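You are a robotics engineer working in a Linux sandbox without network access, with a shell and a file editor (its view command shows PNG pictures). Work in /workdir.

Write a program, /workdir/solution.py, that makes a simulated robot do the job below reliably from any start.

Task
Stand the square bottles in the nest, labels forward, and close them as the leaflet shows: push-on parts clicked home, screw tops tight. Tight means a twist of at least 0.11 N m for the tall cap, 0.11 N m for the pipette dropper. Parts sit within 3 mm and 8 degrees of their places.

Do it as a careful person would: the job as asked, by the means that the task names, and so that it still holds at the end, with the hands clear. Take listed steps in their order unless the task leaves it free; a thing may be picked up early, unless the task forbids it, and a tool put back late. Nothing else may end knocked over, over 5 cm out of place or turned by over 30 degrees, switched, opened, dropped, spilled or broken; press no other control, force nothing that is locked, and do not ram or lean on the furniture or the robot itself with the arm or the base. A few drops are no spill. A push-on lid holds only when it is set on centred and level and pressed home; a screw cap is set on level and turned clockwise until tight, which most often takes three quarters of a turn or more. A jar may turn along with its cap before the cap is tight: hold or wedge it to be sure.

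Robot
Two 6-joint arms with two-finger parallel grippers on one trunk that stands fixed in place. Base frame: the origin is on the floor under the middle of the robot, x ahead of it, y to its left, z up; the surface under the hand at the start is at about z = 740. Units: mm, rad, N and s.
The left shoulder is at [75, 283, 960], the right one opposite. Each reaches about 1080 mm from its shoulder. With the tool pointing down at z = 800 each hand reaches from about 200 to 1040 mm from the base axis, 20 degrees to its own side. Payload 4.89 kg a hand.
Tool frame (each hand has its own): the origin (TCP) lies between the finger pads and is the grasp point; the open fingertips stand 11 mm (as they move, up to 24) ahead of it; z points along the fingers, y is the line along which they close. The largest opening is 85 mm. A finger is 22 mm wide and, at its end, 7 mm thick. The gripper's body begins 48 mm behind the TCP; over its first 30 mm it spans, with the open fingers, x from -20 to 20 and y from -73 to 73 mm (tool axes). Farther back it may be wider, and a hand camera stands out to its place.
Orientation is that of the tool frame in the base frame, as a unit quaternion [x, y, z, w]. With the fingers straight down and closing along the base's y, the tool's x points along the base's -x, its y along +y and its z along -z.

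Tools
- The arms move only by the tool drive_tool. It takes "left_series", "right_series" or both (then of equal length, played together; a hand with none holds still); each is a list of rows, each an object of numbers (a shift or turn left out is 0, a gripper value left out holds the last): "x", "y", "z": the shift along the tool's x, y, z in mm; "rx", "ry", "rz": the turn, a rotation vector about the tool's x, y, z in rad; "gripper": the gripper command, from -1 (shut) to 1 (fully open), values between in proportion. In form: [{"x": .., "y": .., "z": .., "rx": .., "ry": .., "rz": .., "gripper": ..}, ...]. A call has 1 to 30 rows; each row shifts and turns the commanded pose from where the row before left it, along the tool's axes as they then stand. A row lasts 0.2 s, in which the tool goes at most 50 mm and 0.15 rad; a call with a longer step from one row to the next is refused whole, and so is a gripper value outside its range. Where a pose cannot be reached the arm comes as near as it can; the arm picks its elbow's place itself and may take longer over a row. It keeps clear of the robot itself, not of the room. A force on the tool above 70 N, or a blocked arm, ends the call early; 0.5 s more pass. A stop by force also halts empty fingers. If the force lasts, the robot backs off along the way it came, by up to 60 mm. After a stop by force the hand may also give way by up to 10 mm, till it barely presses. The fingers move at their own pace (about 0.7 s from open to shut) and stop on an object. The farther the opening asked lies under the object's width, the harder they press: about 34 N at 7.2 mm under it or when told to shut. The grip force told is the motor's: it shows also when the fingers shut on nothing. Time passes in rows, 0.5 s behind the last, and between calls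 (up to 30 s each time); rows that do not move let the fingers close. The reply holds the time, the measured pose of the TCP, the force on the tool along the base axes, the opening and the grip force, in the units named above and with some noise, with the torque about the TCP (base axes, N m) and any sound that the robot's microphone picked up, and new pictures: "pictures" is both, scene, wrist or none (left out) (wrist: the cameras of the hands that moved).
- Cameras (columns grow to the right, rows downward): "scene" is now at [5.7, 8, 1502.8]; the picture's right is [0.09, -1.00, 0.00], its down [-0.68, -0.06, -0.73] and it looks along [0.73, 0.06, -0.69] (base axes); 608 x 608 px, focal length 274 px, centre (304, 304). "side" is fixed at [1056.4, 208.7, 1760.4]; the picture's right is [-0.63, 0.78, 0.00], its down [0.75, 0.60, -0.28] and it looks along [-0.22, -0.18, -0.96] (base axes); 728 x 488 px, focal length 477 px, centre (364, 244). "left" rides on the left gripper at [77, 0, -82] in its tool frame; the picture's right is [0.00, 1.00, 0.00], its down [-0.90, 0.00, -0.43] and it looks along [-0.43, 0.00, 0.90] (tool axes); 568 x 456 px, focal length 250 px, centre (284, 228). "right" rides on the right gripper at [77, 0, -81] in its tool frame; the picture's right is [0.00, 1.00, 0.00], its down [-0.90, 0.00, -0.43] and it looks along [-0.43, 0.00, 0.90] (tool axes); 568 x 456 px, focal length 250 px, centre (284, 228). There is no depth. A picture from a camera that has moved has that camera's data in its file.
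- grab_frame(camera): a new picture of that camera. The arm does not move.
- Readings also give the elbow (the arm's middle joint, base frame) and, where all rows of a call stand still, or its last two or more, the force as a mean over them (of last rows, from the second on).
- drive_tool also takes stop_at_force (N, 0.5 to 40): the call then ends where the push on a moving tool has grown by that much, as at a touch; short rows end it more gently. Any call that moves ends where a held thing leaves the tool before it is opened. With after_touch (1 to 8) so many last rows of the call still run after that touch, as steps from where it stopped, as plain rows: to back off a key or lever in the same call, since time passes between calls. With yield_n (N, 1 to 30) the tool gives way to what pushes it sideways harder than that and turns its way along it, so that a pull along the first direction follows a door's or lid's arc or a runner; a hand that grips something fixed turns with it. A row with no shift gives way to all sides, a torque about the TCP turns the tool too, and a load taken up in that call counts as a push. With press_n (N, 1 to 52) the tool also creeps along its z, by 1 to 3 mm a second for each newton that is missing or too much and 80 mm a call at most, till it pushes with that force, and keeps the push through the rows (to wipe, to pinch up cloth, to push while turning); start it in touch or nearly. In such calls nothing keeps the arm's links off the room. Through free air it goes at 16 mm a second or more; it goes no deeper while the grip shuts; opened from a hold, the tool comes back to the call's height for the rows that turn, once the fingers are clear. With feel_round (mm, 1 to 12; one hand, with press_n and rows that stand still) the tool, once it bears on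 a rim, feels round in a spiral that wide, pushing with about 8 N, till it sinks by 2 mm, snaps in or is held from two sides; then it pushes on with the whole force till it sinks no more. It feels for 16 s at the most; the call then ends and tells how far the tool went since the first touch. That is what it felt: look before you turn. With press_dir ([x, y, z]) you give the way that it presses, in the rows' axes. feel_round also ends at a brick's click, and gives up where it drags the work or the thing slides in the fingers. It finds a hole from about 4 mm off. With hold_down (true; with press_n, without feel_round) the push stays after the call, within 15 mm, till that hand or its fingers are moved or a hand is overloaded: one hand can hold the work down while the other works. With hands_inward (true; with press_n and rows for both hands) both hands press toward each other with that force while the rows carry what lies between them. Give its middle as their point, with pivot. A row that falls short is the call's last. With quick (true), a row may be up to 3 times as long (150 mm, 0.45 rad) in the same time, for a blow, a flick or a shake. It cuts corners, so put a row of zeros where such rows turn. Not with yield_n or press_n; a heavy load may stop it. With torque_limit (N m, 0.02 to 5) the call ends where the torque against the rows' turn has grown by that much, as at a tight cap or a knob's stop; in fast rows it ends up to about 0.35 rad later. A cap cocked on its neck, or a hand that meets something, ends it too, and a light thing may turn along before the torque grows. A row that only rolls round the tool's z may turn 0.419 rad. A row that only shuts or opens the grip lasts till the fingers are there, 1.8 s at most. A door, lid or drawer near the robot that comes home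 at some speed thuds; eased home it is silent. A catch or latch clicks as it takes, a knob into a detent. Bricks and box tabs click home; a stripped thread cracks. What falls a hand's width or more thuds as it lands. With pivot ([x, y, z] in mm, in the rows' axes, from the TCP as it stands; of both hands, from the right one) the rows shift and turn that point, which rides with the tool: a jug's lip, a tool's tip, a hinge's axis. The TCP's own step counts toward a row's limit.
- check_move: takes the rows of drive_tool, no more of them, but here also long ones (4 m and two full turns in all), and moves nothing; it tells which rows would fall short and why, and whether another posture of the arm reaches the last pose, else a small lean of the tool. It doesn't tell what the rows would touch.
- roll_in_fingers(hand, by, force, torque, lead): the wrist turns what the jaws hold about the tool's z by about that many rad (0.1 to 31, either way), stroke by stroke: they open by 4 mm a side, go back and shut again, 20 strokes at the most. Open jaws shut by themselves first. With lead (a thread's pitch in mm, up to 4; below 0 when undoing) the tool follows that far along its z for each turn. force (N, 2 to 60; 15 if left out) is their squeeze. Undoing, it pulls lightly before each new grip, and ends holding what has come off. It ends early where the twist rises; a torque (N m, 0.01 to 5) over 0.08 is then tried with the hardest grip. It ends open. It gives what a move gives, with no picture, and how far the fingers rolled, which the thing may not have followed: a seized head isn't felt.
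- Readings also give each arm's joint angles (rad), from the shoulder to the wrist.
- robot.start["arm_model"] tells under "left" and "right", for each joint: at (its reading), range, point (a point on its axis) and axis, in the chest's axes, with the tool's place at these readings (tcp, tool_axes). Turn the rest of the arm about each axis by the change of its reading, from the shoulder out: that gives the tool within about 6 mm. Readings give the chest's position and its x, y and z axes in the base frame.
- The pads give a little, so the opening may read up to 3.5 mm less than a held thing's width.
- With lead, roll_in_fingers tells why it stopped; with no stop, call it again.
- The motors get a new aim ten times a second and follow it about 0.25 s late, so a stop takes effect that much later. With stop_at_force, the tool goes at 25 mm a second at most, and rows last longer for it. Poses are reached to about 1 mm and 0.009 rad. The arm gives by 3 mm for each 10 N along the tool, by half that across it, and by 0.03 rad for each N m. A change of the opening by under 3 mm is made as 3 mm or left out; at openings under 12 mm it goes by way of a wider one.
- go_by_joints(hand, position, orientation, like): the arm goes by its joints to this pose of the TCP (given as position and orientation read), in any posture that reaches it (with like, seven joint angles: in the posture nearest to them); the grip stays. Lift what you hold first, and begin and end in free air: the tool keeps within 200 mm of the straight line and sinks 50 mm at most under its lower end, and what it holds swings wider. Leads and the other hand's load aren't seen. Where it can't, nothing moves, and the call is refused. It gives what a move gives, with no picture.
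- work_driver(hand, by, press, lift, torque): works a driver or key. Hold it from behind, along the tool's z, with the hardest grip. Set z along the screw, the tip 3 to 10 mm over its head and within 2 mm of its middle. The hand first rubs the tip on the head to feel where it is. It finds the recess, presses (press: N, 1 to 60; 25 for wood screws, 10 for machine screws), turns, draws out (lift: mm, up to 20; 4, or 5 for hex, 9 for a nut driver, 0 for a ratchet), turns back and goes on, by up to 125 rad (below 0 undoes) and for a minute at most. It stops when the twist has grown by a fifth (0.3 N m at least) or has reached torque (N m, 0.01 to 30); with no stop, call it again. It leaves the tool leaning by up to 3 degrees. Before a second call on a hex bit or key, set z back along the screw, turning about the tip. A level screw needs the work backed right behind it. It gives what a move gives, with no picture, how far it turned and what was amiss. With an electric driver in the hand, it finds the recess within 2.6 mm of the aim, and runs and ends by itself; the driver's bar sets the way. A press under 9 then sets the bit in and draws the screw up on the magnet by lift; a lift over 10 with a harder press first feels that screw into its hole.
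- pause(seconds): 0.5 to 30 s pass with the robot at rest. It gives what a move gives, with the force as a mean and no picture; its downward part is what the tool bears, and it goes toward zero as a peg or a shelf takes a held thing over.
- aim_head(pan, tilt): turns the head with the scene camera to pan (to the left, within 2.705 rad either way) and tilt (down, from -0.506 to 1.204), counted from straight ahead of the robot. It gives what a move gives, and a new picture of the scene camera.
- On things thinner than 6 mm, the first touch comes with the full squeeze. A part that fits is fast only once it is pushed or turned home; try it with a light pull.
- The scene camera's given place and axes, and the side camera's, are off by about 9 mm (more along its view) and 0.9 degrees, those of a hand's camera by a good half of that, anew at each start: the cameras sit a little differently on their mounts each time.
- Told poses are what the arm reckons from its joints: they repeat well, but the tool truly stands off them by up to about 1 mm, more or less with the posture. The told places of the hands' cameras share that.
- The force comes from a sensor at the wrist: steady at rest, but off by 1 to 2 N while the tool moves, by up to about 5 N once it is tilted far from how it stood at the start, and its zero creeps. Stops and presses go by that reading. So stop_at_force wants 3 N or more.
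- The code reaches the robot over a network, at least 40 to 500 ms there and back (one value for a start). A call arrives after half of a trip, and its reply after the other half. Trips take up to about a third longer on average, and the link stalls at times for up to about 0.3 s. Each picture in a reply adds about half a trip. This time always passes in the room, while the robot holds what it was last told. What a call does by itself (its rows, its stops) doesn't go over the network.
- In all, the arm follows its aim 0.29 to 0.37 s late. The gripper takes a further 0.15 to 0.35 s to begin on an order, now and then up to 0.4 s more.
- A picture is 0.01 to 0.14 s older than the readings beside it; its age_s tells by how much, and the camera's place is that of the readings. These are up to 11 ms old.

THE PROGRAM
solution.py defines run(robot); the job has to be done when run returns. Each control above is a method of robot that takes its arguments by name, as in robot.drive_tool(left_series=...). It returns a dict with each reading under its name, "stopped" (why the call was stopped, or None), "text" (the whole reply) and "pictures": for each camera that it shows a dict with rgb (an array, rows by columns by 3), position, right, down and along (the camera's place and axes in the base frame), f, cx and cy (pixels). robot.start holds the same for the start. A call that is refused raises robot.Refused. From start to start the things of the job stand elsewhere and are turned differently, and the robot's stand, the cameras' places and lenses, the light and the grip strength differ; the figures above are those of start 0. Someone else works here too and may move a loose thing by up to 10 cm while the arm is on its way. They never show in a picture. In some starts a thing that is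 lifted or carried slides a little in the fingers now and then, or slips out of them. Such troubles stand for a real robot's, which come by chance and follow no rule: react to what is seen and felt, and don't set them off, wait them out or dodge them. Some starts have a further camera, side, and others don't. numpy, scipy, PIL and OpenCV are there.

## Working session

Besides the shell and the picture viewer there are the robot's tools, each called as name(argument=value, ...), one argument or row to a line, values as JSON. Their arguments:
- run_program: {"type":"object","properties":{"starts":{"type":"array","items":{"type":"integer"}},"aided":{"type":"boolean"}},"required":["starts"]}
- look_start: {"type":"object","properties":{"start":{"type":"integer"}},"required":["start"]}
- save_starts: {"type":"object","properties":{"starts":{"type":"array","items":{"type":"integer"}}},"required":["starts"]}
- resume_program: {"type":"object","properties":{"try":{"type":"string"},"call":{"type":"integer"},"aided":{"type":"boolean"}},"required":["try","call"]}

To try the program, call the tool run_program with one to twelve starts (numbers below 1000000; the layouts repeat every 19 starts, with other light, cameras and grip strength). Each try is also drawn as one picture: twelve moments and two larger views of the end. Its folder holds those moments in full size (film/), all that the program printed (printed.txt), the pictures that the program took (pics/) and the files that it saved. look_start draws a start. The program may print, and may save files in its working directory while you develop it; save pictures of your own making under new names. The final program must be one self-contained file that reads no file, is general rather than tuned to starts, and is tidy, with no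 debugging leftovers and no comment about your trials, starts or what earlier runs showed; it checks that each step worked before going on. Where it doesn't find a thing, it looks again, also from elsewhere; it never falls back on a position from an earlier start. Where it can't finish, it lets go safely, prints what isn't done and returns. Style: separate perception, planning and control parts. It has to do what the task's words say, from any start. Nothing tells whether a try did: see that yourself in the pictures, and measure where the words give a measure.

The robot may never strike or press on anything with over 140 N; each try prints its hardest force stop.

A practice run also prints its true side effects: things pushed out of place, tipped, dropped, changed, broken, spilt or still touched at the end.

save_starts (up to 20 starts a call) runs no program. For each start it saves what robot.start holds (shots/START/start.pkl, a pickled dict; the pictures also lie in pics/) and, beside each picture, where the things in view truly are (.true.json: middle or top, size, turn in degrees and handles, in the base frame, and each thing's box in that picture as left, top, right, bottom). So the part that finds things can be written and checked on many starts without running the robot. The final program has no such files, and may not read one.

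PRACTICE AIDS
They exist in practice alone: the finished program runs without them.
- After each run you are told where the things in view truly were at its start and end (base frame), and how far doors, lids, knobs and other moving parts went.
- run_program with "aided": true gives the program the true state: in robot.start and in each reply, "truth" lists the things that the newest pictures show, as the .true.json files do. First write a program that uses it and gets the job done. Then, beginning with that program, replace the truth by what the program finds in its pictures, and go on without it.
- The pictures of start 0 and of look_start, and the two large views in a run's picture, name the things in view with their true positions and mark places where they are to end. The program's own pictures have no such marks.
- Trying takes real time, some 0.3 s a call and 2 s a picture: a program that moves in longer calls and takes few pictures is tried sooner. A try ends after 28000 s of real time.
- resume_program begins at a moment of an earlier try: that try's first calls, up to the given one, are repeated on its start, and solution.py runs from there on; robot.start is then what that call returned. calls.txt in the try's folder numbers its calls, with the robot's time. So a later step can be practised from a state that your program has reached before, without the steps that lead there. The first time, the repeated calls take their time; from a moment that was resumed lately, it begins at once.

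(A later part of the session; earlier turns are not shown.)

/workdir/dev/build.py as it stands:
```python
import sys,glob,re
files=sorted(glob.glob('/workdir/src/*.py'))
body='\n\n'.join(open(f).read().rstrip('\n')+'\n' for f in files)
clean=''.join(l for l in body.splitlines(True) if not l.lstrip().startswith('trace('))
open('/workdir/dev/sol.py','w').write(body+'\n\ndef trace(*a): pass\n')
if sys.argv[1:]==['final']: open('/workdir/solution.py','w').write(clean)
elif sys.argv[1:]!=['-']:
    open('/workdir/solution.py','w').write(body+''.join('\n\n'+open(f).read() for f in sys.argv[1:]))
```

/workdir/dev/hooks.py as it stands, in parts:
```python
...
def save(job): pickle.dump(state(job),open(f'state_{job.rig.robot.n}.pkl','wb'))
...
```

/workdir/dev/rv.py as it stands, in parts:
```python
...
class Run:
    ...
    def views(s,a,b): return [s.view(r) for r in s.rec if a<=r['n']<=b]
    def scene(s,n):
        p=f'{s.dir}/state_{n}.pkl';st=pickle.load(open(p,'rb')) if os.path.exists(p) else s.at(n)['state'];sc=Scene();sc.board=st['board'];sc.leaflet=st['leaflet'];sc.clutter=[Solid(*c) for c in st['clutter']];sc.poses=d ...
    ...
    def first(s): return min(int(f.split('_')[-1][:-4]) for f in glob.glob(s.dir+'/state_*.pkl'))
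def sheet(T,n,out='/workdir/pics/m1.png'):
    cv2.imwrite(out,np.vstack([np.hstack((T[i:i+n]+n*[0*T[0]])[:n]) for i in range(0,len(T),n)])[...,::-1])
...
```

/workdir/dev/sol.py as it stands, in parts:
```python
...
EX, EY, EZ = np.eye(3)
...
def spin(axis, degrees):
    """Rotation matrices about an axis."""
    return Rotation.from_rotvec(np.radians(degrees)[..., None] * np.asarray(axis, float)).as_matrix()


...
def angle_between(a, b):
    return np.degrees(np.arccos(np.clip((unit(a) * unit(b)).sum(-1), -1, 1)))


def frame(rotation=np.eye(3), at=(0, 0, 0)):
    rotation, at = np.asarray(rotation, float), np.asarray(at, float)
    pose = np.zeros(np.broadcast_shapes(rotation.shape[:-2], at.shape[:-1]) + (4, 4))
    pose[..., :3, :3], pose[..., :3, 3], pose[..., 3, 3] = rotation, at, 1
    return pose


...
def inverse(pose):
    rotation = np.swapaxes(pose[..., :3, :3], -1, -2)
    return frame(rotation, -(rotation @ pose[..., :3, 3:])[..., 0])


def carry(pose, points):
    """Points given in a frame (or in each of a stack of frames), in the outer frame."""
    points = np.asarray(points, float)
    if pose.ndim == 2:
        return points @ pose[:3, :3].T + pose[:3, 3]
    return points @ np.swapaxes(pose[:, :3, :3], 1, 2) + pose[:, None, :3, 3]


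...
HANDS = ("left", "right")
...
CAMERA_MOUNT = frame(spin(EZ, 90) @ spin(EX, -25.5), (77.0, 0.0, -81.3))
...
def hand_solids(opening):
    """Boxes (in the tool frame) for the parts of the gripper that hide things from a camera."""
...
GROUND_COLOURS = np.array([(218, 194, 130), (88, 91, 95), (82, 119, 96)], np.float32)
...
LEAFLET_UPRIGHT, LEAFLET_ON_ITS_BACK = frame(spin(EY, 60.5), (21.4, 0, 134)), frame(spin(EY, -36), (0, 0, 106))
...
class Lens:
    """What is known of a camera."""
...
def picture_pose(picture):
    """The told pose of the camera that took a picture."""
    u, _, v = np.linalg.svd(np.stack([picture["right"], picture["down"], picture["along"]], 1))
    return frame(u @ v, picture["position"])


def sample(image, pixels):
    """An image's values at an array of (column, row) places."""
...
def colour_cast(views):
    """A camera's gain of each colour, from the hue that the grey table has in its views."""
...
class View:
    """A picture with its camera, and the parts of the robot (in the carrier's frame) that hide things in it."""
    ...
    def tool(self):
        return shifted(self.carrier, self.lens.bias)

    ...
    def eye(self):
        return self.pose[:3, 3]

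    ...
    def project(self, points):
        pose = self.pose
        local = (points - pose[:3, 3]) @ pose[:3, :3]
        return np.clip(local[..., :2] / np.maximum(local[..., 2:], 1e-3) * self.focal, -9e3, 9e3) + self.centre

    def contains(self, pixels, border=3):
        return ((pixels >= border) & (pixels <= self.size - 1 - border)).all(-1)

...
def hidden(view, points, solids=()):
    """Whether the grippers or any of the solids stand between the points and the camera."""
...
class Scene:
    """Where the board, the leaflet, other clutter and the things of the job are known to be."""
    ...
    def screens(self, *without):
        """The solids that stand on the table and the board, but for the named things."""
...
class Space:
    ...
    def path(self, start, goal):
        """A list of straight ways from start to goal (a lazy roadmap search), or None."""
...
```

```bash
cd /workdir/dev && export OMP_NUM_THREADS=1 && rm -f ../pics/m1.png && python3 -c "
from rv import *
R=Run('023_start34')
for h,l in R.lens.items(): print(h,l.cast,l.zoom,(inverse(CAMERA_MOUNT)@l.mount)[:3,3])
V=R.views(0,42);print([(v.n,v.rec['hand']) for v in V])
T=[R.views(169,169)[0].rgb,R.views(300,300)[0].rgb,R.views(72,72)[0].rgb,[v for v in V if v.rec['hand']=='right'][4].rgb]
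sheet(T,2)
for r in sorted(glob.glob('/workdir/runs/023_*')):
    R=Run(os.path.basename(r));print(R.name,[(l.cast,round(l.zoom,3)) for l in R.lens.values()])
"
```

```text
left [1.06 0.99 0.95] 1.002762224670303 [ -3.67   0.39 -12.17]
right [0.94 1.03 1.03] 1.0017051515797102 [-6.83  0.34  6.26]
[(2, 'left'), (4, 'right'), (6, 'left'), (8, 'left'), (11, 'right'), (13, 'right'), (16, 'left'), (18, 'left'), (20, 'left'), (22, 'left'), (24, 'left'), (27, 'left'), (30, 'right'), (32, 'right'), (34, 'right'), (36, 'right'), (38, 'right'), (41, 'right')]
023_start15 [(array([0.99, 0.98, 1.03], dtype=float32), np.float64(1.001)), (array([0.98, 0.98, 1.04], dtype=float32), np.float64(1.0))]
023_start26 [(array([1.05, 1.  , 0.95], dtype=float32), np.float64(1.001)), (array([1.05, 1.  , 0.95], dtype=float32), np.float64(1.002))]
023_start32 [(array([1.05, 1.01, 0.94], dtype=float32), np.float64(1.0)), (array([1.02, 1.  , 0.98], dtype=float32), np.float64(1.001))]
023_start33 [(array([1.01, 0.99, 1.01], dtype=float32), np.float64(1.001)), (array([1.04, 0.99, 0.96], dtype=float32), np.float64(1.002))]
023_start34 [(array([1.06, 0.99, 0.95], dtype=float32), np.float64(1.003)), (array([0.94, 1.03, 1.03], dtype=float32), np.float64(1.002))]
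023_start45 [(array([0.99, 1.  , 1.01], dtype=float32), np.float64(1.0)), (array([0.99, 1.  , 1.  ], dtype=float32), np.float64(0.999))]
023_start49 [(array([1.02, 0.99, 1.  ], dtype=float32), np.float64(1.003)), (array([0.98, 1.  , 1.03], dtype=float32), np.float64(1.002))]
023_start52 [(array([1.01, 1.01, 0.98], dtype=float32), np.float64(1.0)), (array([1.01, 1.01, 0.97], dtype=float32), np.float64(0.999))]
023_start53 [(array([1.  , 1.01, 1.  ], dtype=float32), np.float64(1.0)), (array([1.01, 1.  , 0.99], dtype=float32), np.float64(1.0))]
023_start54 [(array([1.05, 0.99, 0.97], dtype=float32), np.float64(1.0)), (array([1.05, 0.99, 0.95], dtype=float32), np.float64(1.001))]
023_start55 [(array([0.96, 1.01, 1.03], dtype=float32), np.float64(1.001)), (array([0.99, 1.01, 1.  ], dtype=float32), np.float64(1.001))]
023_start7 [(array([0.98, 1.  , 1.03], dtype=float32), np.float64(1.0)), (array([1.06, 1.  , 0.94], dtype=float32), np.float64(0.998))]
```

View /workdir/pics/m1.png

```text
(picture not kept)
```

```bash
cd /workdir/dev && export OMP_NUM_THREADS=1; ls ../shots | wc -l; cat > t11.py <<'EOF'
from rv import *
def ref(V,sc):
    out=[]
    pts={'table':[(x,y,0) for x in (-260,-220,-180) for y in range(-300,300,30)]+[(x,y,0) for x in (180,220,260) for y in range(-60,300,30)],'board':[(x,y,8) for x in (-120,-80,100) for y in range(-300,300,30)],'mat':[(x,y,0) for x in (180,220,260) for y in range(-450,-200,30)]}
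    for k,p in pts.items():
        p=carry(sc.board,p);C=[]
        for v in V:
            px=v.project(p);ok=v.contains(px)&~hidden(v,p,sc.screens());C+=list(sample(v.smooth,px)[ok])
        out.append(np.median(C,0) if C else np.zeros(3))
    return out
if __name__=='__main__':
  seen=set()
  for r in sorted(glob.glob('/workdir/runs/02[03]_*')+glob.glob('/workdir/runs/019_*')):
    R=Run(os.path.basename(r))
    if R.start in seen: continue
    seen.add(R.start);n=R.first();V=R.views(0,n);sc=R.scene(n)
    for h in HANDS:
        W=[v for v in V if v.rec['hand']==h];t,b,m=ref(W,sc);q=t/GROUND_COLOURS[1]
        print(R.start,h[0],'ref',q/q.mean(),'%.2f'%q.mean(),'est1',colour_cast(W[:1]),'est3',colour_cast(W[:3]),t.round(),b.round(),m.round())
EOF
python3 t11.py
```

```text
20
38 l ref [1.04 1.01 0.95] 1.08 est1 [1.04 1.01 0.96] est3 [1.03 1.01 0.96] [ 99. 100.  98.] [244. 216. 139.] [107. 147. 116.]
38 r ref [1.03 1.02 0.95] 1.05 est1 [1.03 1.02 0.95] est3 [1.03 1.02 0.95] [95. 97. 95.] [235. 212. 137.] [ 90. 130. 100.]
39 l ref [0.99 1.   1.01] 1.02 est1 [0.99 0.99 1.01] est3 [0.99 0.99 1.01] [89. 92. 98.] [216. 196. 135.] [ 74. 110.  92.]
39 r ref [1.   0.99 1.01] 1.06 est1 [1.   0.99 1.  ] est3 [1.   0.99 1.01] [ 94.  96. 102.] [233. 207. 143.] [ 81. 116.  97.]
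40 l ref [0.99 0.99 1.02] 1.11 est1 [0.99 0.99 1.02] est3 [0.99 0.99 1.02] [ 96. 100. 107.] [226. 205. 143.] [ 93. 135. 113.]
40 r ref [1.02 1.   0.98] 1.03 est1 [1.01 1.   0.99] est3 [1.01 1.   0.99] [92. 94. 97.] [235. 209. 142.] [ 84. 122.  98.]
41 l ref [1.01 1.01 0.98] 1.03 est1 [1.01 1.01 0.98] est3 [1.01 1.01 0.98] [92. 95. 96.] [232. 209. 139.] [ 89. 129. 103.]
41 r ref [1.02 1.02 0.97] 1.06 est1 [1.02 1.02 0.96] est3 [1.02 1.02 0.96] [95. 98. 97.] [232. 211. 138.] [ 85. 125.  97.]
43 l ref [1.02 1.01 0.97] 0.92 est1 [1.02 1.01 0.97] est3 [1.02 1.01 0.97] [83. 85. 85.] [209. 185. 120.] [ 79. 116.  90.]
43 r ref [1.01 1.   0.99] 1.03 est1 [1.01 1.   0.99] est3 [1.01 1.   0.99] [91. 93. 97.] [221. 199. 135.] [ 78. 114.  92.]
46 l ref [0.98 1.   1.02] 1.14 est1 [0.98 1.   1.02] est3 [0.98 1.   1.02] [ 98. 103. 110.] [234. 215. 149.] [ 85. 130. 108.]
46 r ref [1.01 0.99 1.  ] 1.13 est1 [1.01 0.99 1.  ] est3 [1.01 0.99 1.01] [100. 102. 108.] [246. 221. 154.] [ 91. 131. 108.]
47 l ref [0.96 1.01 1.03] 0.92 est1 [0.96 1.01 1.03] est3 [0.96 1.01 1.03] [77. 84. 90.] [199. 186. 130.] [ 77. 116.  98.]
47 r ref [0.97 1.   1.02] 1.09 est1 [0.97 1.01 1.02] est3 [0.97 1.01 1.02] [ 93.  99. 106.] [229. 213. 150.] [ 85. 130. 109.]
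48 l ref [0.94 1.01 1.05] 1.28 est1 [0.94 1.01 1.05] est3 [0.94 1.01 1.05] [106. 117. 128.] [252. 240. 170.] [ 98. 153. 131.]
48 r ref [0.97 1.01 1.03] 1.09 est1 [0.97 1.   1.02] est3 [0.97 1.   1.02] [ 92.  99. 106.] [217. 201. 140.] [ 82. 126. 105.]
49 l ref [1.01 0.99 1.  ] 0.95 est1 [1.02 0.99 1.  ] est3 [1.02 0.99 1.  ] [84. 85. 90.] [212. 184. 123.] [ 82. 117.  97.]
49 r ref [0.98 0.99 1.03] 1.02 est1 [0.98 1.   1.03] est3 [0.98 1.   1.03] [ 88.  92. 100.] [219. 201. 142.] [ 73. 109.  92.]
50 l ref [0.98 0.99 1.03] 1.13 est1 [0.98 0.99 1.03] est3 [0.98 0.99 1.03] [ 97. 102. 110.] [224. 203. 141.] [ 86. 123. 106.]
50 r ref [0.98 1.   1.03] 0.83 est1 [1.07 1.01 0.92] est3 [0.98 1.   1.02] [71. 75. 81.] [179. 162. 113.] [62. 92. 77.]
51 l ref [0.97 1.   1.03] 1.17 est1 [0.97 1.   1.04] est3 [0.97 1.   1.04] [100. 106. 115.] [244. 227. 160.] [ 99. 143. 123.]
51 r ref [1.   0.99 1.01] 1.03 est1 [1.   0.99 1.01] est3 [1.   0.99 1.01] [ 91.  93. 100.] [227. 204. 142.] [ 84. 125. 104.]
52 l ref [1.01 1.01 0.98] 1.13 est1 [1.01 1.01 0.98] est3 [1.01 1.01 0.98] [100. 104. 105.] [242. 222. 149.] [ 96. 137. 109.]
52 r ref [1.01 1.01 0.98] 1.10 est1 [1.01 1.01 0.97] est3 [1.01 1.01 0.97] [ 97. 101. 102.] [240. 219. 145.] [ 91. 133. 105.]
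42 l ref [0.96 1.03 1.02] 1.12 est1 [0.95 1.02 1.03] est3 [0.95 1.02 1.03] [ 95. 105. 109.] [230. 222. 152.] [ 90. 138. 114.]
42 r ref [1.01 1.01 0.98] 1.04 est1 [1.01 1.   0.98] est3 [1.01 1.   0.98] [93. 96. 97.] [228. 208. 140.] [ 83. 119.  96.]
44 l ref [1.04 1.02 0.95] 1.04 est1 [1.04 1.01 0.95] est3 [1.04 1.01 0.95] [95. 96. 94.] [227. 200. 128.] [ 92. 128. 100.]
44 r ref [1.02 1.02 0.96] 1.02 est1 [1.03 1.02 0.96] est3 [1.03 1.01 0.96] [92. 94. 93.] [227. 204. 133.] [ 82. 121.  93.]
54 l ref [1.05 0.99 0.97] 1.05 est1 [1.05 0.99 0.96] est3 [1.04 0.99 0.97] [96. 94. 96.] [226. 195. 128.] [ 83. 115.  92.]
54 r ref [1.05 0.99 0.96] 1.02 est1 [1.05 0.99 0.95] est3 [1.05 0.99 0.95] [94. 92. 93.] [240. 208. 137.] [ 87. 120.  94.]
55 l ref [0.95 1.01 1.03] 0.84 est1 [1.02 1.01 0.97] est3 [0.96 1.01 1.03] [71. 78. 83.] [190. 176. 121.] [ 68. 106.  89.]
55 r ref [0.99 1.01 1.  ] 0.90 est1 [0.99 1.01 1.  ] est3 [0.99 1.01 1.  ] [79. 83. 86.] [203. 184. 125.] [ 68. 102.  82.]
56 l ref [1.04 1.   0.97] 0.93 est1 [1.04 0.99 0.97] est3 [1.04 0.99 0.97] [85. 85. 86.] [214. 185. 121.] [ 85. 119.  95.]
56 r ref [1.03 1.   0.97] 1.04 est1 [1.03 1.   0.97] est3 [1.03 1.   0.97] [94. 94. 96.] [226. 202. 136.] [ 79. 116.  92.]
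15 l ref [0.99 0.98 1.03] 0.75 est1 [0.99 0.98 1.03] est3 [0.99 0.98 1.03] [65. 67. 73.] [171. 151. 104.] [60. 87. 75.]
15 r ref [0.99 0.98 1.04] 0.97 est1 [0.99 0.98 1.04] est3 [0.98 0.98 1.04] [84. 87. 96.] [208. 186. 136.] [ 72. 104.  90.]
26 l ref [1.05 1.   0.95] 0.91 est1 [1.05 1.   0.95] est3 [1.05 1.   0.95] [84. 82. 82.] [212. 181. 115.] [ 75. 102.  79.]
26 r ref [1.05 1.   0.96] 0.87 est1 [1.05 1.   0.95] est3 [1.05 1.   0.95] [80. 79. 79.] [200. 171. 111.] [ 77. 108.  83.]
32 l ref [1.05 1.01 0.94] 0.92 est1 [1.05 1.01 0.94] est3 [1.05 1.01 0.94] [85. 84. 82.] [219. 190. 118.] [ 83. 116.  88.]
32 r ref [1.02 1.   0.98] 1.02 est1 [1.02 1.   0.98] est3 [1.02 1.   0.98] [91. 93. 95.] [233. 208. 139.] [ 81. 118.  94.]
33 l ref [1.01 0.99 1.  ] 1.01 est1 [1.   0.99 1.01] est3 [1.01 0.99 1.01] [89. 91. 96.] [210. 186. 127.] [ 86. 121. 102.]
33 r ref [1.04 0.99 0.96] 0.93 est1 [1.04 0.99 0.96] est3 [1.04 0.99 0.96] [85. 84. 85.] [212. 182. 121.] [ 72. 101.  80.]
34 l ref [1.06 0.99 0.95] 1.16 est1 [1.06 0.99 0.95] est3 [1.06 0.99 0.95] [108. 104. 104.] [254. 224. 143.] [ 96. 134. 103.]
34 r ref [1.19 0.96 0.85] 1.16 est1 [0.91 1.01 1.07] est3 [0.94 1.03 1.03] [122. 101.  94.] [255. 218. 132.] [110. 128.  94.]
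45 l ref [0.98 1.   1.01] 0.87 est1 [1.05 1.01 0.94] est3 [0.99 1.   1.01] [75. 80. 84.] [201. 183. 122.] [ 75. 107.  92.]
45 r ref [0.99 1.01 1.  ] 0.95 est1 [1. 1. 1.] est3 [0.99 1.   1.  ] [83. 87. 91.] [203. 182. 123.] [ 76. 111.  91.]
53 l ref [0.99 1.01 1.  ] 1.05 est1 [1.   1.01 1.  ] est3 [1.   1.01 1.  ] [ 92.  96. 100.] [233. 208. 139.] [ 88. 127. 104.]
53 r ref [1.01 1.   0.99] 0.91 est1 [1.01 1.   0.99] est3 [1.01 1.   0.99] [80. 83. 85.] [202. 180. 121.] [ 72. 104.  84.]
7 l ref [0.98 1.   1.03] 0.79 est1 [1.04 1.   0.96] est3 [0.98 1.   1.03] [68. 72. 77.] [178. 162. 110.] [64. 92. 79.]
7 r ref [1.06 0.99 0.94] 0.95 est1 [1.06 1.   0.94] est3 [1.06 1.   0.94] [89. 86. 85.] [209. 177. 116.] [ 80. 112.  87.]
```

save_starts(
  starts=[1000,1001,1002,1003,1004,1005,1006,1007,1008,1009,1010,1011,1012,1013,1014,1015,1016,1017,1018,1019],
)

```text
shots/1000: start.pkl, pics/000_scene.true.json, pics/000_right.true.json, pics/000_left.true.json, pics/000_side.true.json
shots/1001: start.pkl, pics/000_scene.true.json, pics/000_right.true.json, pics/000_left.true.json, pics/000_side.true.json
shots/1002: start.pkl, pics/000_scene.true.json, pics/000_right.true.json, pics/000_left.true.json, pics/000_side.true.json
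shots/1003: start.pkl, pics/000_scene.true.json, pics/000_right.true.json, pics/000_left.true.json, pics/000_side.true.json
shots/1004: start.pkl, pics/000_scene.true.json, pics/000_right.true.json, pics/000_left.true.json, pics/000_side.true.json
shots/1005: start.pkl, pics/000_scene.true.json, pics/000_right.true.json, pics/000_left.true.json, pics/000_side.true.json
shots/1006: start.pkl, pics/000_scene.true.json, pics/000_right.true.json, pics/000_left.true.json, pics/000_side.true.json
shots/1007: start.pkl, pics/000_scene.true.json, pics/000_right.true.json, pics/000_left.true.json, pics/000_side.true.json
shots/1008: start.pkl, pics/000_scene.true.json, pics/000_right.true.json, pics/000_left.true.json, pics/000_side.true.json
shots/1009: start.pkl, pics/000_scene.true.json, pics/000_right.true.json, pics/000_left.true.json, pics/000_side.true.json
shots/1010: start.pkl, pics/000_scene.true.json, pics/000_right.true.json, pics/000_left.true.json, pics/000_side.true.json
shots/1011: start.pkl, pics/000_scene.true.json, pics/000_right.true.json, pics/000_left.true.json, pics/000_side.true.json
shots/1012: start.pkl, pics/000_scene.true.json, pics/000_right.true.json, pics/000_left.true.json, pics/000_side.true.json
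shots/1013: start.pkl, pics/000_scene.true.json, pics/000_right.true.json, pics/000_left.true.json, pics/000_side.true.json
shots/1014: start.pkl, pics/000_scene.true.json, pics/000_right.true.json, pics/000_left.true.json, pics/000_side.true.json
shots/1015: start.pkl, pics/000_scene.true.json, pics/000_right.true.json, pics/000_left.true.json, pics/000_side.true.json
shots/1016: start.pkl, pics/000_scene.true.json, pics/000_right.true.json, pics/000_left.true.json, pics/000_side.true.json
shots/1017: start.pkl, pics/000_scene.true.json, pics/000_right.true.json, pics/000_left.true.json, pics/000_side.true.json
shots/1018: start.pkl, pics/000_scene.true.json, pics/000_right.true.json, pics/000_left.true.json, pics/000_side.true.json
shots/1019: start.pkl, pics/000_scene.true.json, pics/000_right.true.json, pics/000_left.true.json, pics/000_side.true.json
```

```bash
cd /workdir; df -h . | tail -1; du -sh shots/1000; ls shots/1000 shots/1000/pics
```

```text
/dev/vda        252G  4.4G   77G   6% /
5.3M	shots/1000
shots/1000:
pics
start.pkl

shots/1000/pics:
000_left.json
000_left.png
000_left.true.json
000_right.json
000_right.png
000_right.true.json
000_scene.json
000_scene.png
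000_scene.true.json
000_side.json
000_side.png
000_side.true.json
```

save_starts(
  starts=[1020,1021,1022,1023,1024,1025,1026,1027,1028,1029,1030,1031,1032,1033,1034,1035,1036,1037,1038,1039],
)

```text
shots/1020: start.pkl, pics/000_scene.true.json, pics/000_right.true.json, pics/000_left.true.json, pics/000_side.true.json
shots/1021: start.pkl, pics/000_scene.true.json, pics/000_right.true.json, pics/000_left.true.json, pics/000_side.true.json
shots/1022: start.pkl, pics/000_scene.true.json, pics/000_right.true.json, pics/000_left.true.json, pics/000_side.true.json
shots/1023: start.pkl, pics/000_scene.true.json, pics/000_right.true.json, pics/000_left.true.json, pics/000_side.true.json
shots/1024: start.pkl, pics/000_scene.true.json, pics/000_right.true.json, pics/000_left.true.json, pics/000_side.true.json
shots/1025: start.pkl, pics/000_scene.true.json, pics/000_right.true.json, pics/000_left.true.json, pics/000_side.true.json
shots/1026: start.pkl, pics/000_scene.true.json, pics/000_right.true.json, pics/000_left.true.json, pics/000_side.true.json
shots/1027: start.pkl, pics/000_scene.true.json, pics/000_right.true.json, pics/000_left.true.json, pics/000_side.true.json
shots/1028: start.pkl, pics/000_scene.true.json, pics/000_right.true.json, pics/000_left.true.json, pics/000_side.true.json
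shots/1029: start.pkl, pics/000_scene.true.json, pics/000_right.true.json, pics/000_left.true.json, pics/000_side.true.json
shots/1030: start.pkl, pics/000_scene.true.json, pics/000_right.true.json, pics/000_left.true.json, pics/000_side.true.json
shots/1031: start.pkl, pics/000_scene.true.json, pics/000_right.true.json, pics/000_left.true.json, pics/000_side.true.json
shots/1032: start.pkl, pics/000_scene.true.json, pics/000_right.true.json, pics/000_left.true.json, pics/000_side.true.json
shots/1033: start.pkl, pics/000_scene.true.json, pics/000_right.true.json, pics/000_left.true.json, pics/000_side.true.json
shots/1034: start.pkl, pics/000_scene.true.json, pics/000_right.true.json, pics/000_left.true.json, pics/000_side.true.json
shots/1035: start.pkl, pics/000_scene.true.json, pics/000_right.true.json, pics/000_left.true.json, pics/000_side.true.json
shots/1036: start.pkl, pics/000_scene.true.json, pics/000_right.true.json, pics/000_left.true.json, pics/000_side.true.json
shots/1037: start.pkl, pics/000_scene.true.json, pics/000_right.true.json, pics/000_left.true.json, pics/000_side.true.json
shots/1038: start.pkl, pics/000_scene.true.json, pics/000_right.true.json, pics/000_left.true.json, pics/000_side.true.json
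shots/1039: start.pkl, pics/000_scene.true.json, pics/000_right.true.json, pics/000_left.true.json, pics/000_side.true.json
```

save_starts(
  starts=[1040,1041,1042,1043,1044,1045,1046,1047,1048,1049,1050,1051,1052,1053,1054,1055,1056,1057,1058,1059],
)

```text
shots/1040: start.pkl, pics/000_scene.true.json, pics/000_right.true.json, pics/000_left.true.json, pics/000_side.true.json
shots/1041: start.pkl, pics/000_scene.true.json, pics/000_right.true.json, pics/000_left.true.json, pics/000_side.true.json
shots/1042: start.pkl, pics/000_scene.true.json, pics/000_right.true.json, pics/000_left.true.json, pics/000_side.true.json
shots/1043: start.pkl, pics/000_scene.true.json, pics/000_right.true.json, pics/000_left.true.json, pics/000_side.true.json
shots/1044: start.pkl, pics/000_scene.true.json, pics/000_right.true.json, pics/000_left.true.json, pics/000_side.true.json
shots/1045: start.pkl, pics/000_scene.true.json, pics/000_right.true.json, pics/000_left.true.json, pics/000_side.true.json
shots/1046: start.pkl, pics/000_scene.true.json, pics/000_right.true.json, pics/000_left.true.json, pics/000_side.true.json
shots/1047: start.pkl, pics/000_scene.true.json, pics/000_right.true.json, pics/000_left.true.json, pics/000_side.true.json
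shots/1048: start.pkl, pics/000_scene.true.json, pics/000_right.true.json, pics/000_left.true.json, pics/000_side.true.json
shots/1049: start.pkl, pics/000_scene.true.json, pics/000_right.true.json, pics/000_left.true.json, pics/000_side.true.json
start 1050: the simulator could not run this start; take another
shots/1051: start.pkl, pics/000_scene.true.json, pics/000_right.true.json, pics/000_left.true.json, pics/000_side.true.json
shots/1052: start.pkl, pics/000_scene.true.json, pics/000_right.true.json, pics/000_left.true.json, pics/000_side.true.json
shots/1053: start.pkl, pics/000_scene.true.json, pics/000_right.true.json, pics/000_left.true.json, pics/000_side.true.json
shots/1054: start.pkl, pics/000_scene.true.json, pics/000_right.true.json, pics/000_left.true.json, pics/000_side.true.json
shots/1055: start.pkl, pics/000_scene.true.json, pics/000_right.true.json, pics/000_left.true.json, pics/000_side.true.json
shots/1056: start.pkl, pics/000_scene.true.json, pics/000_right.true.json, pics/000_left.true.json, pics/000_side.true.json
shots/1057: start.pkl, pics/000_scene.true.json, pics/000_right.true.json, pics/000_left.true.json, pics/000_side.true.json
shots/1058: start.pkl, pics/000_scene.true.json, pics/000_right.true.json, pics/000_left.true.json, pics/000_side.true.json
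shots/1059: start.pkl, pics/000_scene.true.json, pics/000_right.true.json, pics/000_left.true.json, pics/000_side.true.json
```

save_starts(
  starts=[1060,1061,1062,1063,1064,1065,1066,1067,1068,1069,1070,1071,1072,1073,1074,1075,1076,1077,1078,1079],
)

```text
shots/1060: start.pkl, pics/000_scene.true.json, pics/000_right.true.json, pics/000_left.true.json, pics/000_side.true.json
shots/1061: start.pkl, pics/000_scene.true.json, pics/000_right.true.json, pics/000_left.true.json, pics/000_side.true.json
shots/1062: start.pkl, pics/000_scene.true.json, pics/000_right.true.json, pics/000_left.true.json, pics/000_side.true.json
shots/1063: start.pkl, pics/000_scene.true.json, pics/000_right.true.json, pics/000_left.true.json, pics/000_side.true.json
shots/1064: start.pkl, pics/000_scene.true.json, pics/000_right.true.json, pics/000_left.true.json, pics/000_side.true.json
shots/1065: start.pkl, pics/000_scene.true.json, pics/000_right.true.json, pics/000_left.true.json, pics/000_side.true.json
shots/1066: start.pkl, pics/000_scene.true.json, pics/000_right.true.json, pics/000_left.true.json, pics/000_side.true.json
shots/1067: start.pkl, pics/000_scene.true.json, pics/000_right.true.json, pics/000_left.true.json, pics/000_side.true.json
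shots/1068: start.pkl, pics/000_scene.true.json, pics/000_right.true.json, pics/000_left.true.json, pics/000_side.true.json
shots/1069: start.pkl, pics/000_scene.true.json, pics/000_right.true.json, pics/000_left.true.json, pics/000_side.true.json
shots/1070: start.pkl, pics/000_scene.true.json, pics/000_right.true.json, pics/000_left.true.json, pics/000_side.true.json
shots/1071: start.pkl, pics/000_scene.true.json, pics/000_right.true.json, pics/000_left.true.json, pics/000_side.true.json
shots/1072: start.pkl, pics/000_scene.true.json, pics/000_right.true.json, pics/000_left.true.json, pics/000_side.true.json
shots/1073: start.pkl, pics/000_scene.true.json, pics/000_right.true.json, pics/000_left.true.json, pics/000_side.true.json
shots/1074: start.pkl, pics/000_scene.true.json, pics/000_right.true.json, pics/000_left.true.json, pics/000_side.true.json
shots/1075: start.pkl, pics/000_scene.true.json, pics/000_right.true.json, pics/000_left.true.json, pics/000_side.true.json
shots/1076: start.pkl, pics/000_scene.true.json, pics/000_right.true.json, pics/000_left.true.json, pics/000_side.true.json
shots/1077: start.pkl, pics/000_scene.true.json, pics/000_right.true.json, pics/000_left.true.json, pics/000_side.true.json
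shots/1078: start.pkl, pics/000_scene.true.json, pics/000_right.true.json, pics/000_left.true.json, pics/000_side.true.json
shots/1079: start.pkl, pics/000_scene.true.json, pics/000_right.true.json, pics/000_left.true.json, pics/000_side.true.json
```

```bash
cd /workdir; rm -f pics/m1.png; python3 -c "
import cv2,numpy as np
T=[]
for s in range(1000,1080):
    for h in ('left','right'):
        im=cv2.resize(cv2.imread(f'shots/{s}/pics/000_{h}.png')[:340],(110,66),interpolation=cv2.INTER_AREA)
        if h=='left': cv2.putText(im,str(s-1000),(1,11),0,.4,(0,255,255))
        T.append(im)
cv2.imwrite('pics/m1.png',np.vstack([np.hstack(T[i:i+10]) for i in range(0,160,10)]))
"
```

```text
[ WARN:0@0.893] global loadsave.cpp:275 findDecoder imread_('shots/1050/pics/000_left.png'): can't open/read file: check file path/integrity
Traceback (most recent call last):
  File "<string>", line 6, in <module>
    im=cv2.resize(cv2.imread(f'shots/{s}/pics/000_{h}.png')[:340],(110,66),interpolation=cv2.INTER_AREA)
                  ~~~~~~~~~~~~~~~~~~~~~~~~~~~~~~~~~~~~~~~~~^^^^^^
TypeError: 'NoneType' object is not subscriptable
```

View /workdir/pics/m1.png

```text
The path /workdir/pics/m1.png does not exist. Please provide a valid path.
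```

```bash
cd /workdir && rm -rf shots/1050; python3 -c "
import cv2,numpy as np
T=[]
for s in range(1000,1080):
    for h in ('left','right'):
        im=np.zeros((66,110,3),np.uint8) if s==1050 else cv2.resize(cv2.imread(f'shots/{s}/pics/000_{h}.png')[:340],(110,66),interpolation=cv2.INTER_AREA)
        if h=='left': cv2.putText(im,str(s-1000),(1,11),0,.4,(0,255,255))
        T.append(im)
cv2.imwrite('pics/m1.png',np.vstack([np.hstack(T[i:i+10]) for i in range(0,160,10)]))
"
```

```text
(no output)
```

View /workdir/pics/m1.png

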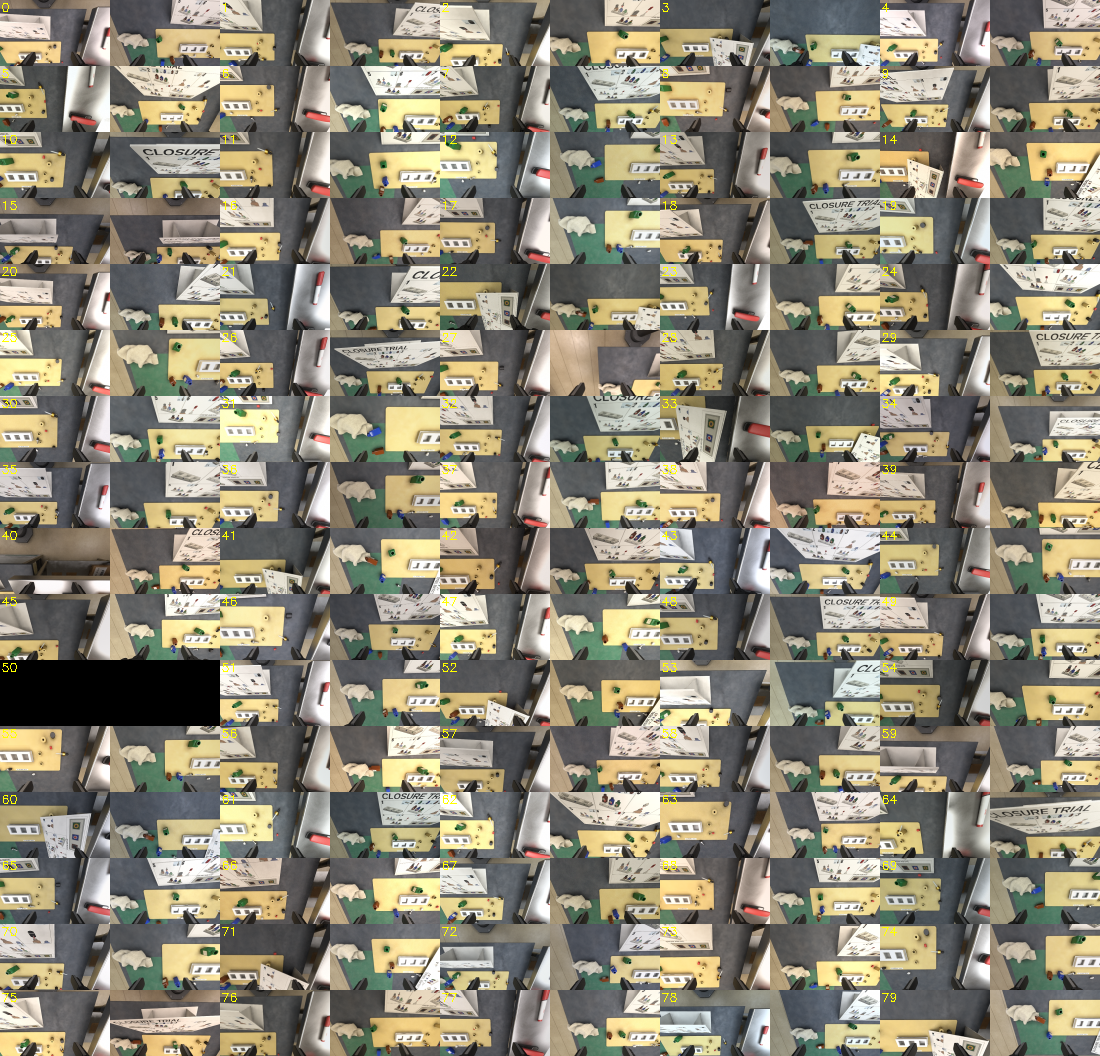

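```bash
cd /workdir/dev && export OMP_NUM_THREADS=1 && cat > t12.py <<'EOF'
from t11 import *
import json
def load(s):
    S=pickle.load(open(f'/workdir/shots/{s}/start.pkl','rb'));T={}
    for d in (s%19,s):
      for f in glob.glob(f'/workdir/shots/{d}/pics/*.true.json'):
        J=json.load(open(f))
        for t in (J if isinstance(J,list) else J.get('things',[])): T[t['name']]=t
    return S,T
STARTS=[int(os.path.basename(d)) for d in sorted(glob.glob('/workdir/shots/1???'))]
def board_of(T):
    c=T['closure trial board']['centre'] if 'closure trial board' in T else np.array(T['bottle nest']['centre'])-[20,0,0]
    return frame(at=[c[0],c[1],740])
def view_of(S,h):
    p=S['pictures'][h]
    if h=='scene': return View(p,np.eye(4),Lens(picture_pose(p)))
    return View(p,frame(picture_pose(p)[:3,:3]@CAMERA_MOUNT[:3,:3].T,S[h+'_position']),Lens(CAMERA_MOUNT),hand_solids(85))
if __name__=='__main__':
  rows=[];P=[]
  for s in STARTS:
    S,T=load(s);sc=Scene()
    try: sc.board=board_of(T)
    except KeyError: print('noboard',s);continue
    lf=T['closure trial leaflet'];sc.leaflet=frame(spin(EZ,lf['yaw']-90),[*lf['centre'][:2],740])@(LEAFLET_UPRIGHT if lf['centre'][2]>860 else LEAFLET_ON_ITS_BACK)
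    for i,h in enumerate(HANDS):
        v=view_of(S,h);t,b,m=ref([v],sc);q=t/GROUND_COLOURS[1]
        g=v.rgb.astype(np.float32).mean(2);noise=np.median(np.abs(g-cv2.blur(g,(3,3))));G=lambda k:np.percentile(np.abs(cv2.Sobel(cv2.GaussianBlur(g,(0,0),k) if k else g,-1,1,0)),99.7)
        rows.append([s,i,*(q/(q.mean()+1e-9)),q.mean(),*b,noise,G(0)/G(1.5),v.told_focal])
        P.append([s,i,*(np.array(S[h+'_position'])*[1,1-2*i,1]),angle_between(v.tool[:3,2],-EZ),angle_between(v.tool[:3,1],EY)])
  rows=np.array(rows);P=np.array(P);np.save('/tmp/rows.npy',rows);ok=rows[rows[:,5]>0]
  print(np.percentile(ok[:,2:],[0,5,50,95,100],axis=0))
  for c in (2,5,9,10):
    o=np.argsort(ok[:,c]);print(c);print(ok[np.r_[o[:2],o[-4:]] if c!=10 else o[:4]])
  print(np.percentile(P[:,2:],[0,3,50,97,100],axis=0))
  for s,h in ((1027,'right'),(1040,'left')): S,_=load(s);print(S[h+'_position'],S[h+'_orientation'],S[h+'_joint angles'])
EOF
python3 t12.py
```

```text
noboard 1018Traceback (most recent call last):
  File "/workdir/dev/t12.py", line 24, in <module>
    lf=T['closure trial leaflet'];sc.leaflet=frame(spin(EZ,lf['yaw']-90),[*lf['centre'][:2],740])@(LEAFLET_UPRIGHT if lf['centre'][2]>860 else LEAFLET_ON_ITS_BACK)
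       ~^^^^^^^^^^^^^^^^^^^^^^^^^
KeyError: 'closure trial leaflet'
```

```bash
cd /workdir/dev && export OMP_NUM_THREADS=1 && sed -i 's/for d in (s%19,s):/for d in [s%19]+[k for k in STARTS if k%19==s%19]+[s]:/' t12.py && python3 t12.py
```

```text
[[  0.93   0.97   0.9    0.75 176.88 156.8   99.66   0.44   1.45 250.5 ]
 [  0.96   0.98   0.93   0.85 196.1  173.62 113.97   0.48   1.58 250.5 ]
 [  1.02   1.     0.98   1.03 229.03 205.02 138.3    0.74   1.95 250.5 ]
 [  1.07   1.02   1.05   1.24 254.38 242.72 167.47   1.41   2.36 250.5 ]
 [  1.11   1.02   1.07   1.46 254.76 254.26 191.45   1.56   2.46 250.5 ]]
2
[[1003.      1.      0.93    1.01    1.06    1.06  207.47  201.54  144.76    1.15    1.85  250.5 ]
 [1053.      1.      0.93    1.02    1.05    0.94  214.57  208.54  146.22    0.74    1.72  250.5 ]
 [1039.      1.      1.09    1.01    0.9     1.03  249.19  218.4   136.66    1.15    1.86  250.5 ]
 [1014.      0.      1.09    0.99    0.91    0.95  241.25  196.33  117.31    1.44    2.41  250.5 ]
 [1008.      0.      1.1     0.98    0.92    1.12  233.21  209.71  141.46    0.7     1.96  250.5 ]
 [1038.      1.      1.11    0.97    0.92    0.95  231.5   191.34  125.37    1.48    1.68  250.5 ]]
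5
[[1054.      0.      1.01    1.01    0.98    0.75  184.12  163.09  102.84    0.7     2.31  250.5 ]
 [1071.      0.      1.03    0.99    0.97    0.8   193.65  165.5   105.26    0.85    1.67  250.5 ]
 [1053.      0.      1.01    1.      1.      1.26  253.89  245.49  171.36    1.07    2.12  250.5 ]
 [1025.      0.      1.04    1.01    0.94    1.28  254.49  248.05  168.07    0.67    1.73  250.5 ]
 [1047.      1.      1.02    1.01    0.97    1.31  253.84  243.02  167.79    1.33    1.88  250.5 ]
 [1031.      0.      1.02    1.01    0.97    1.46  254.2   254.26  191.45    1.22    1.82  250.5 ]]
9
[[1056.      0.      1.04    1.01    0.95    0.95  220.38  193.57  121.24    0.44    1.78  250.5 ]
 [1034.      0.      1.01    0.98    1.01    0.89  196.21  171.34  119.01    0.44    1.95  250.5 ]
 [1022.      0.      1.01    1.02    0.97    0.83  195.42  173.73  109.73    1.48    2.27  250.5 ]
 [1067.      1.      1.02    1.02    0.96    0.88  199.71  181.59  119.2     1.52    2.19  250.5 ]
 [1007.      1.      0.97    1.      1.03    1.04  221.71  207.44  144.6     1.56    1.79  250.5 ]
 [1020.      1.      1.      1.      1.01    1.06  237.1   216.83  152.86    1.56    2.2   250.5 ]]
10
[[1027.      1.      1.06    0.98    0.96    1.15  254.11  222.66  150.53    0.63    1.45  250.5 ]
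 [1064.      1.      1.03    1.01    0.96    1.04  223.41  204.    134.8     1.19    1.51  250.5 ]
 [1032.      1.      0.96    1.02    1.02    0.88  192.68  181.96  119.92    0.44    1.53  250.5 ]
 [1035.      1.      1.      1.      1.01    1.03  231.41  206.65  139.58    0.52    1.55  250.5 ]]
[[ 371.1   102.3   963.7     0.      0.01]
 [ 510.61  139.74  996.97    0.02    0.02]
 [ 589.45  261.95 1052.15    0.08    0.07]
 [ 697.4   410.54 1101.85    0.18    0.18]
 [ 716.1   605.6  1105.6     0.23    0.39]]
[371.1, -605.6, 1036.1] [0.0, 1.0, 0.0, 0.0] [-0.918, -0.354, 0.0, 2.131, 1.778, 1.571, -0.918]
[393.4, 602.7, 998.5] [0.0, 1.0, 0.0, 0.0] [-0.862, -0.272, 0.0, 2.178, 1.904, 1.571, -0.862]
```

```bash
cd /workdir && cat dev/ev.sh; cat dev/t5.py; cat dev/data.py | head -40
```

```text
export OMP_NUM_THREADS=1;cd /workdir;python3 dev/build.py -
python3 dev/t5.py 0 1 3 5 6 9 10 >/tmp/e1 & python3 dev/t5.py 13 14 016_start0 016_start1 016_start5 016_start6 >/tmp/e2; wait; cat /tmp/e1 /tmp/e2
from rv import *
from data import *
ORDER=[*BOTTLES,'dust cap','pipette dropper','pour spout','tall cap','drip insert']
def case(a):
    if a.isdigit():
        V,lens,T,S,B=calibrated(int(a));sc=Scene();sc.board=B;sc.leaflet,_=find_leaflet([v for v in V if v.tag in('up','high')],sc)
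        W=[v for v in V if v.tag in('high','low')];T={}
        for v in W: T.update(v.truth)
    else:
        R=Run(a);n=R.first();sc=R.scene(n);sc.poses={};W=R.views(5,n);T=R.at(n)['T']
    for l in {id(v.lens):v.lens for v in W}.values():
        U=[v for v in W if v.lens is l];l.cast=colour_cast(U[:2])
        for v in U: v.__dict__.pop('evidence',None)
    sc.clutter=find_clutter(W,sc);return W,sc,T
if __name__=='__main__':
  for a in sys.argv[1:]:
    W,sc,T=case(a);out=a[-7:].ljust(7);t=time.time()
    for n in ORDER:
        F=search(W,n,sc);sh=SHAPES[n]
        if F and F[0][1]>.12: sc.poses[n]=F[0][0]
        ok=[n in T and length(sh.middle(p)-T[n]['centre'])<12 for p,_ in F]
        a_,b_=max([f[1] for f,o in zip(F,ok) if o]+[0]),max([f[1] for f,o in zip(F,ok) if not o]+[0])
        out+=f' |{n[:4]} {a_:.2f}/{b_:.2f}'+('*' if b_>=a_ else ' ')
    print(out,'%.0fs'%(time.time()-t),flush=True)
import pickle,glob,time
from sol import *
np.set_printoptions(suppress=True,precision=2,linewidth=220)
STARTS=[0,1,3,5,6,7,9,10,13,14,15]
def load(s,run='008'):
    L=pickle.load(open(f'/workdir/runs/{run}_start{s}/log.pkl','rb'));lens={h:Lens(CAMERA_MOUNT) for h in HANDS};V=[];T={}
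    for l in L:
        if l[0]=='err': continue
        d=l[1];v=View(dict(rgb=d['rgb'],f=d['told_focal'],cx=284,cy=228),d['carrier'],lens[d['camera']],[Solid(*a) for a in d['screens']])
        v.camera=d['camera'];v.tag=l[0];v.truth={t['name'].replace(' square',''):t for t in l[2]};T.update(v.truth);V.append(v)
    return V,lens,T,pickle.load(open(f'/workdir/runs/{run}_start{s}/start.pkl','rb'))
def calibrated(s):
    V,lens,T,S=load(s);C=pickle.load(open('/workdir/dev/cals.pkl','rb'))
    for h in HANDS: lens[h].mount,lens[h].zoom,lens[h].bias=C[s,h]
    return V,lens,T,S,frame(at=[*T['closure trial board']['centre'][:2],740])
def true_poses(name,t):
    sh=SHAPES[name];c=np.array(t['centre']);out=[]
    if t['tilt']<10: R=[spin(EZ,t['yaw']-90)]
    else: R=[axes_from(heading(t['yaw']+k)*np.sin(np.radians(t['tilt']))+EZ*np.cos(np.radians(t['tilt'])),EZ) for k in (90,-90,0,180)]
    return [frame(r,c-r[:,2]*sh.height/2) for r in R]
def overlay(v,items,size=160,zoom=None,pad=1.35):
    sh,P=items[0];px=v.project(carry(P,sh.skin(200)[0]));c=(px.max(0)+px.min(0))/2;k=zoom or size/(pad*(px.max(0)-px.min(0)).max()+6)
    M=np.array([[k,0,size/2-k*c[0]],[0,k,size/2-k*c[1]]]);im=cv2.warpAffine(v.rgb,M,(size,size),flags=cv2.INTER_CUBIC)
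    for (sh,P),col in zip(items,[(255,0,255),(0,255,255),(0,255,0)]*3):
        for p in v.project(carry(P,outline(v,sh,P,spacing=max(1,5/k))[0]))@M[:,:2].T+M[:,2]:
            x,y=np.round(p).astype(int)
            if 0<=x<size and 0<=y<size: im[y,x]=col
    return im
```

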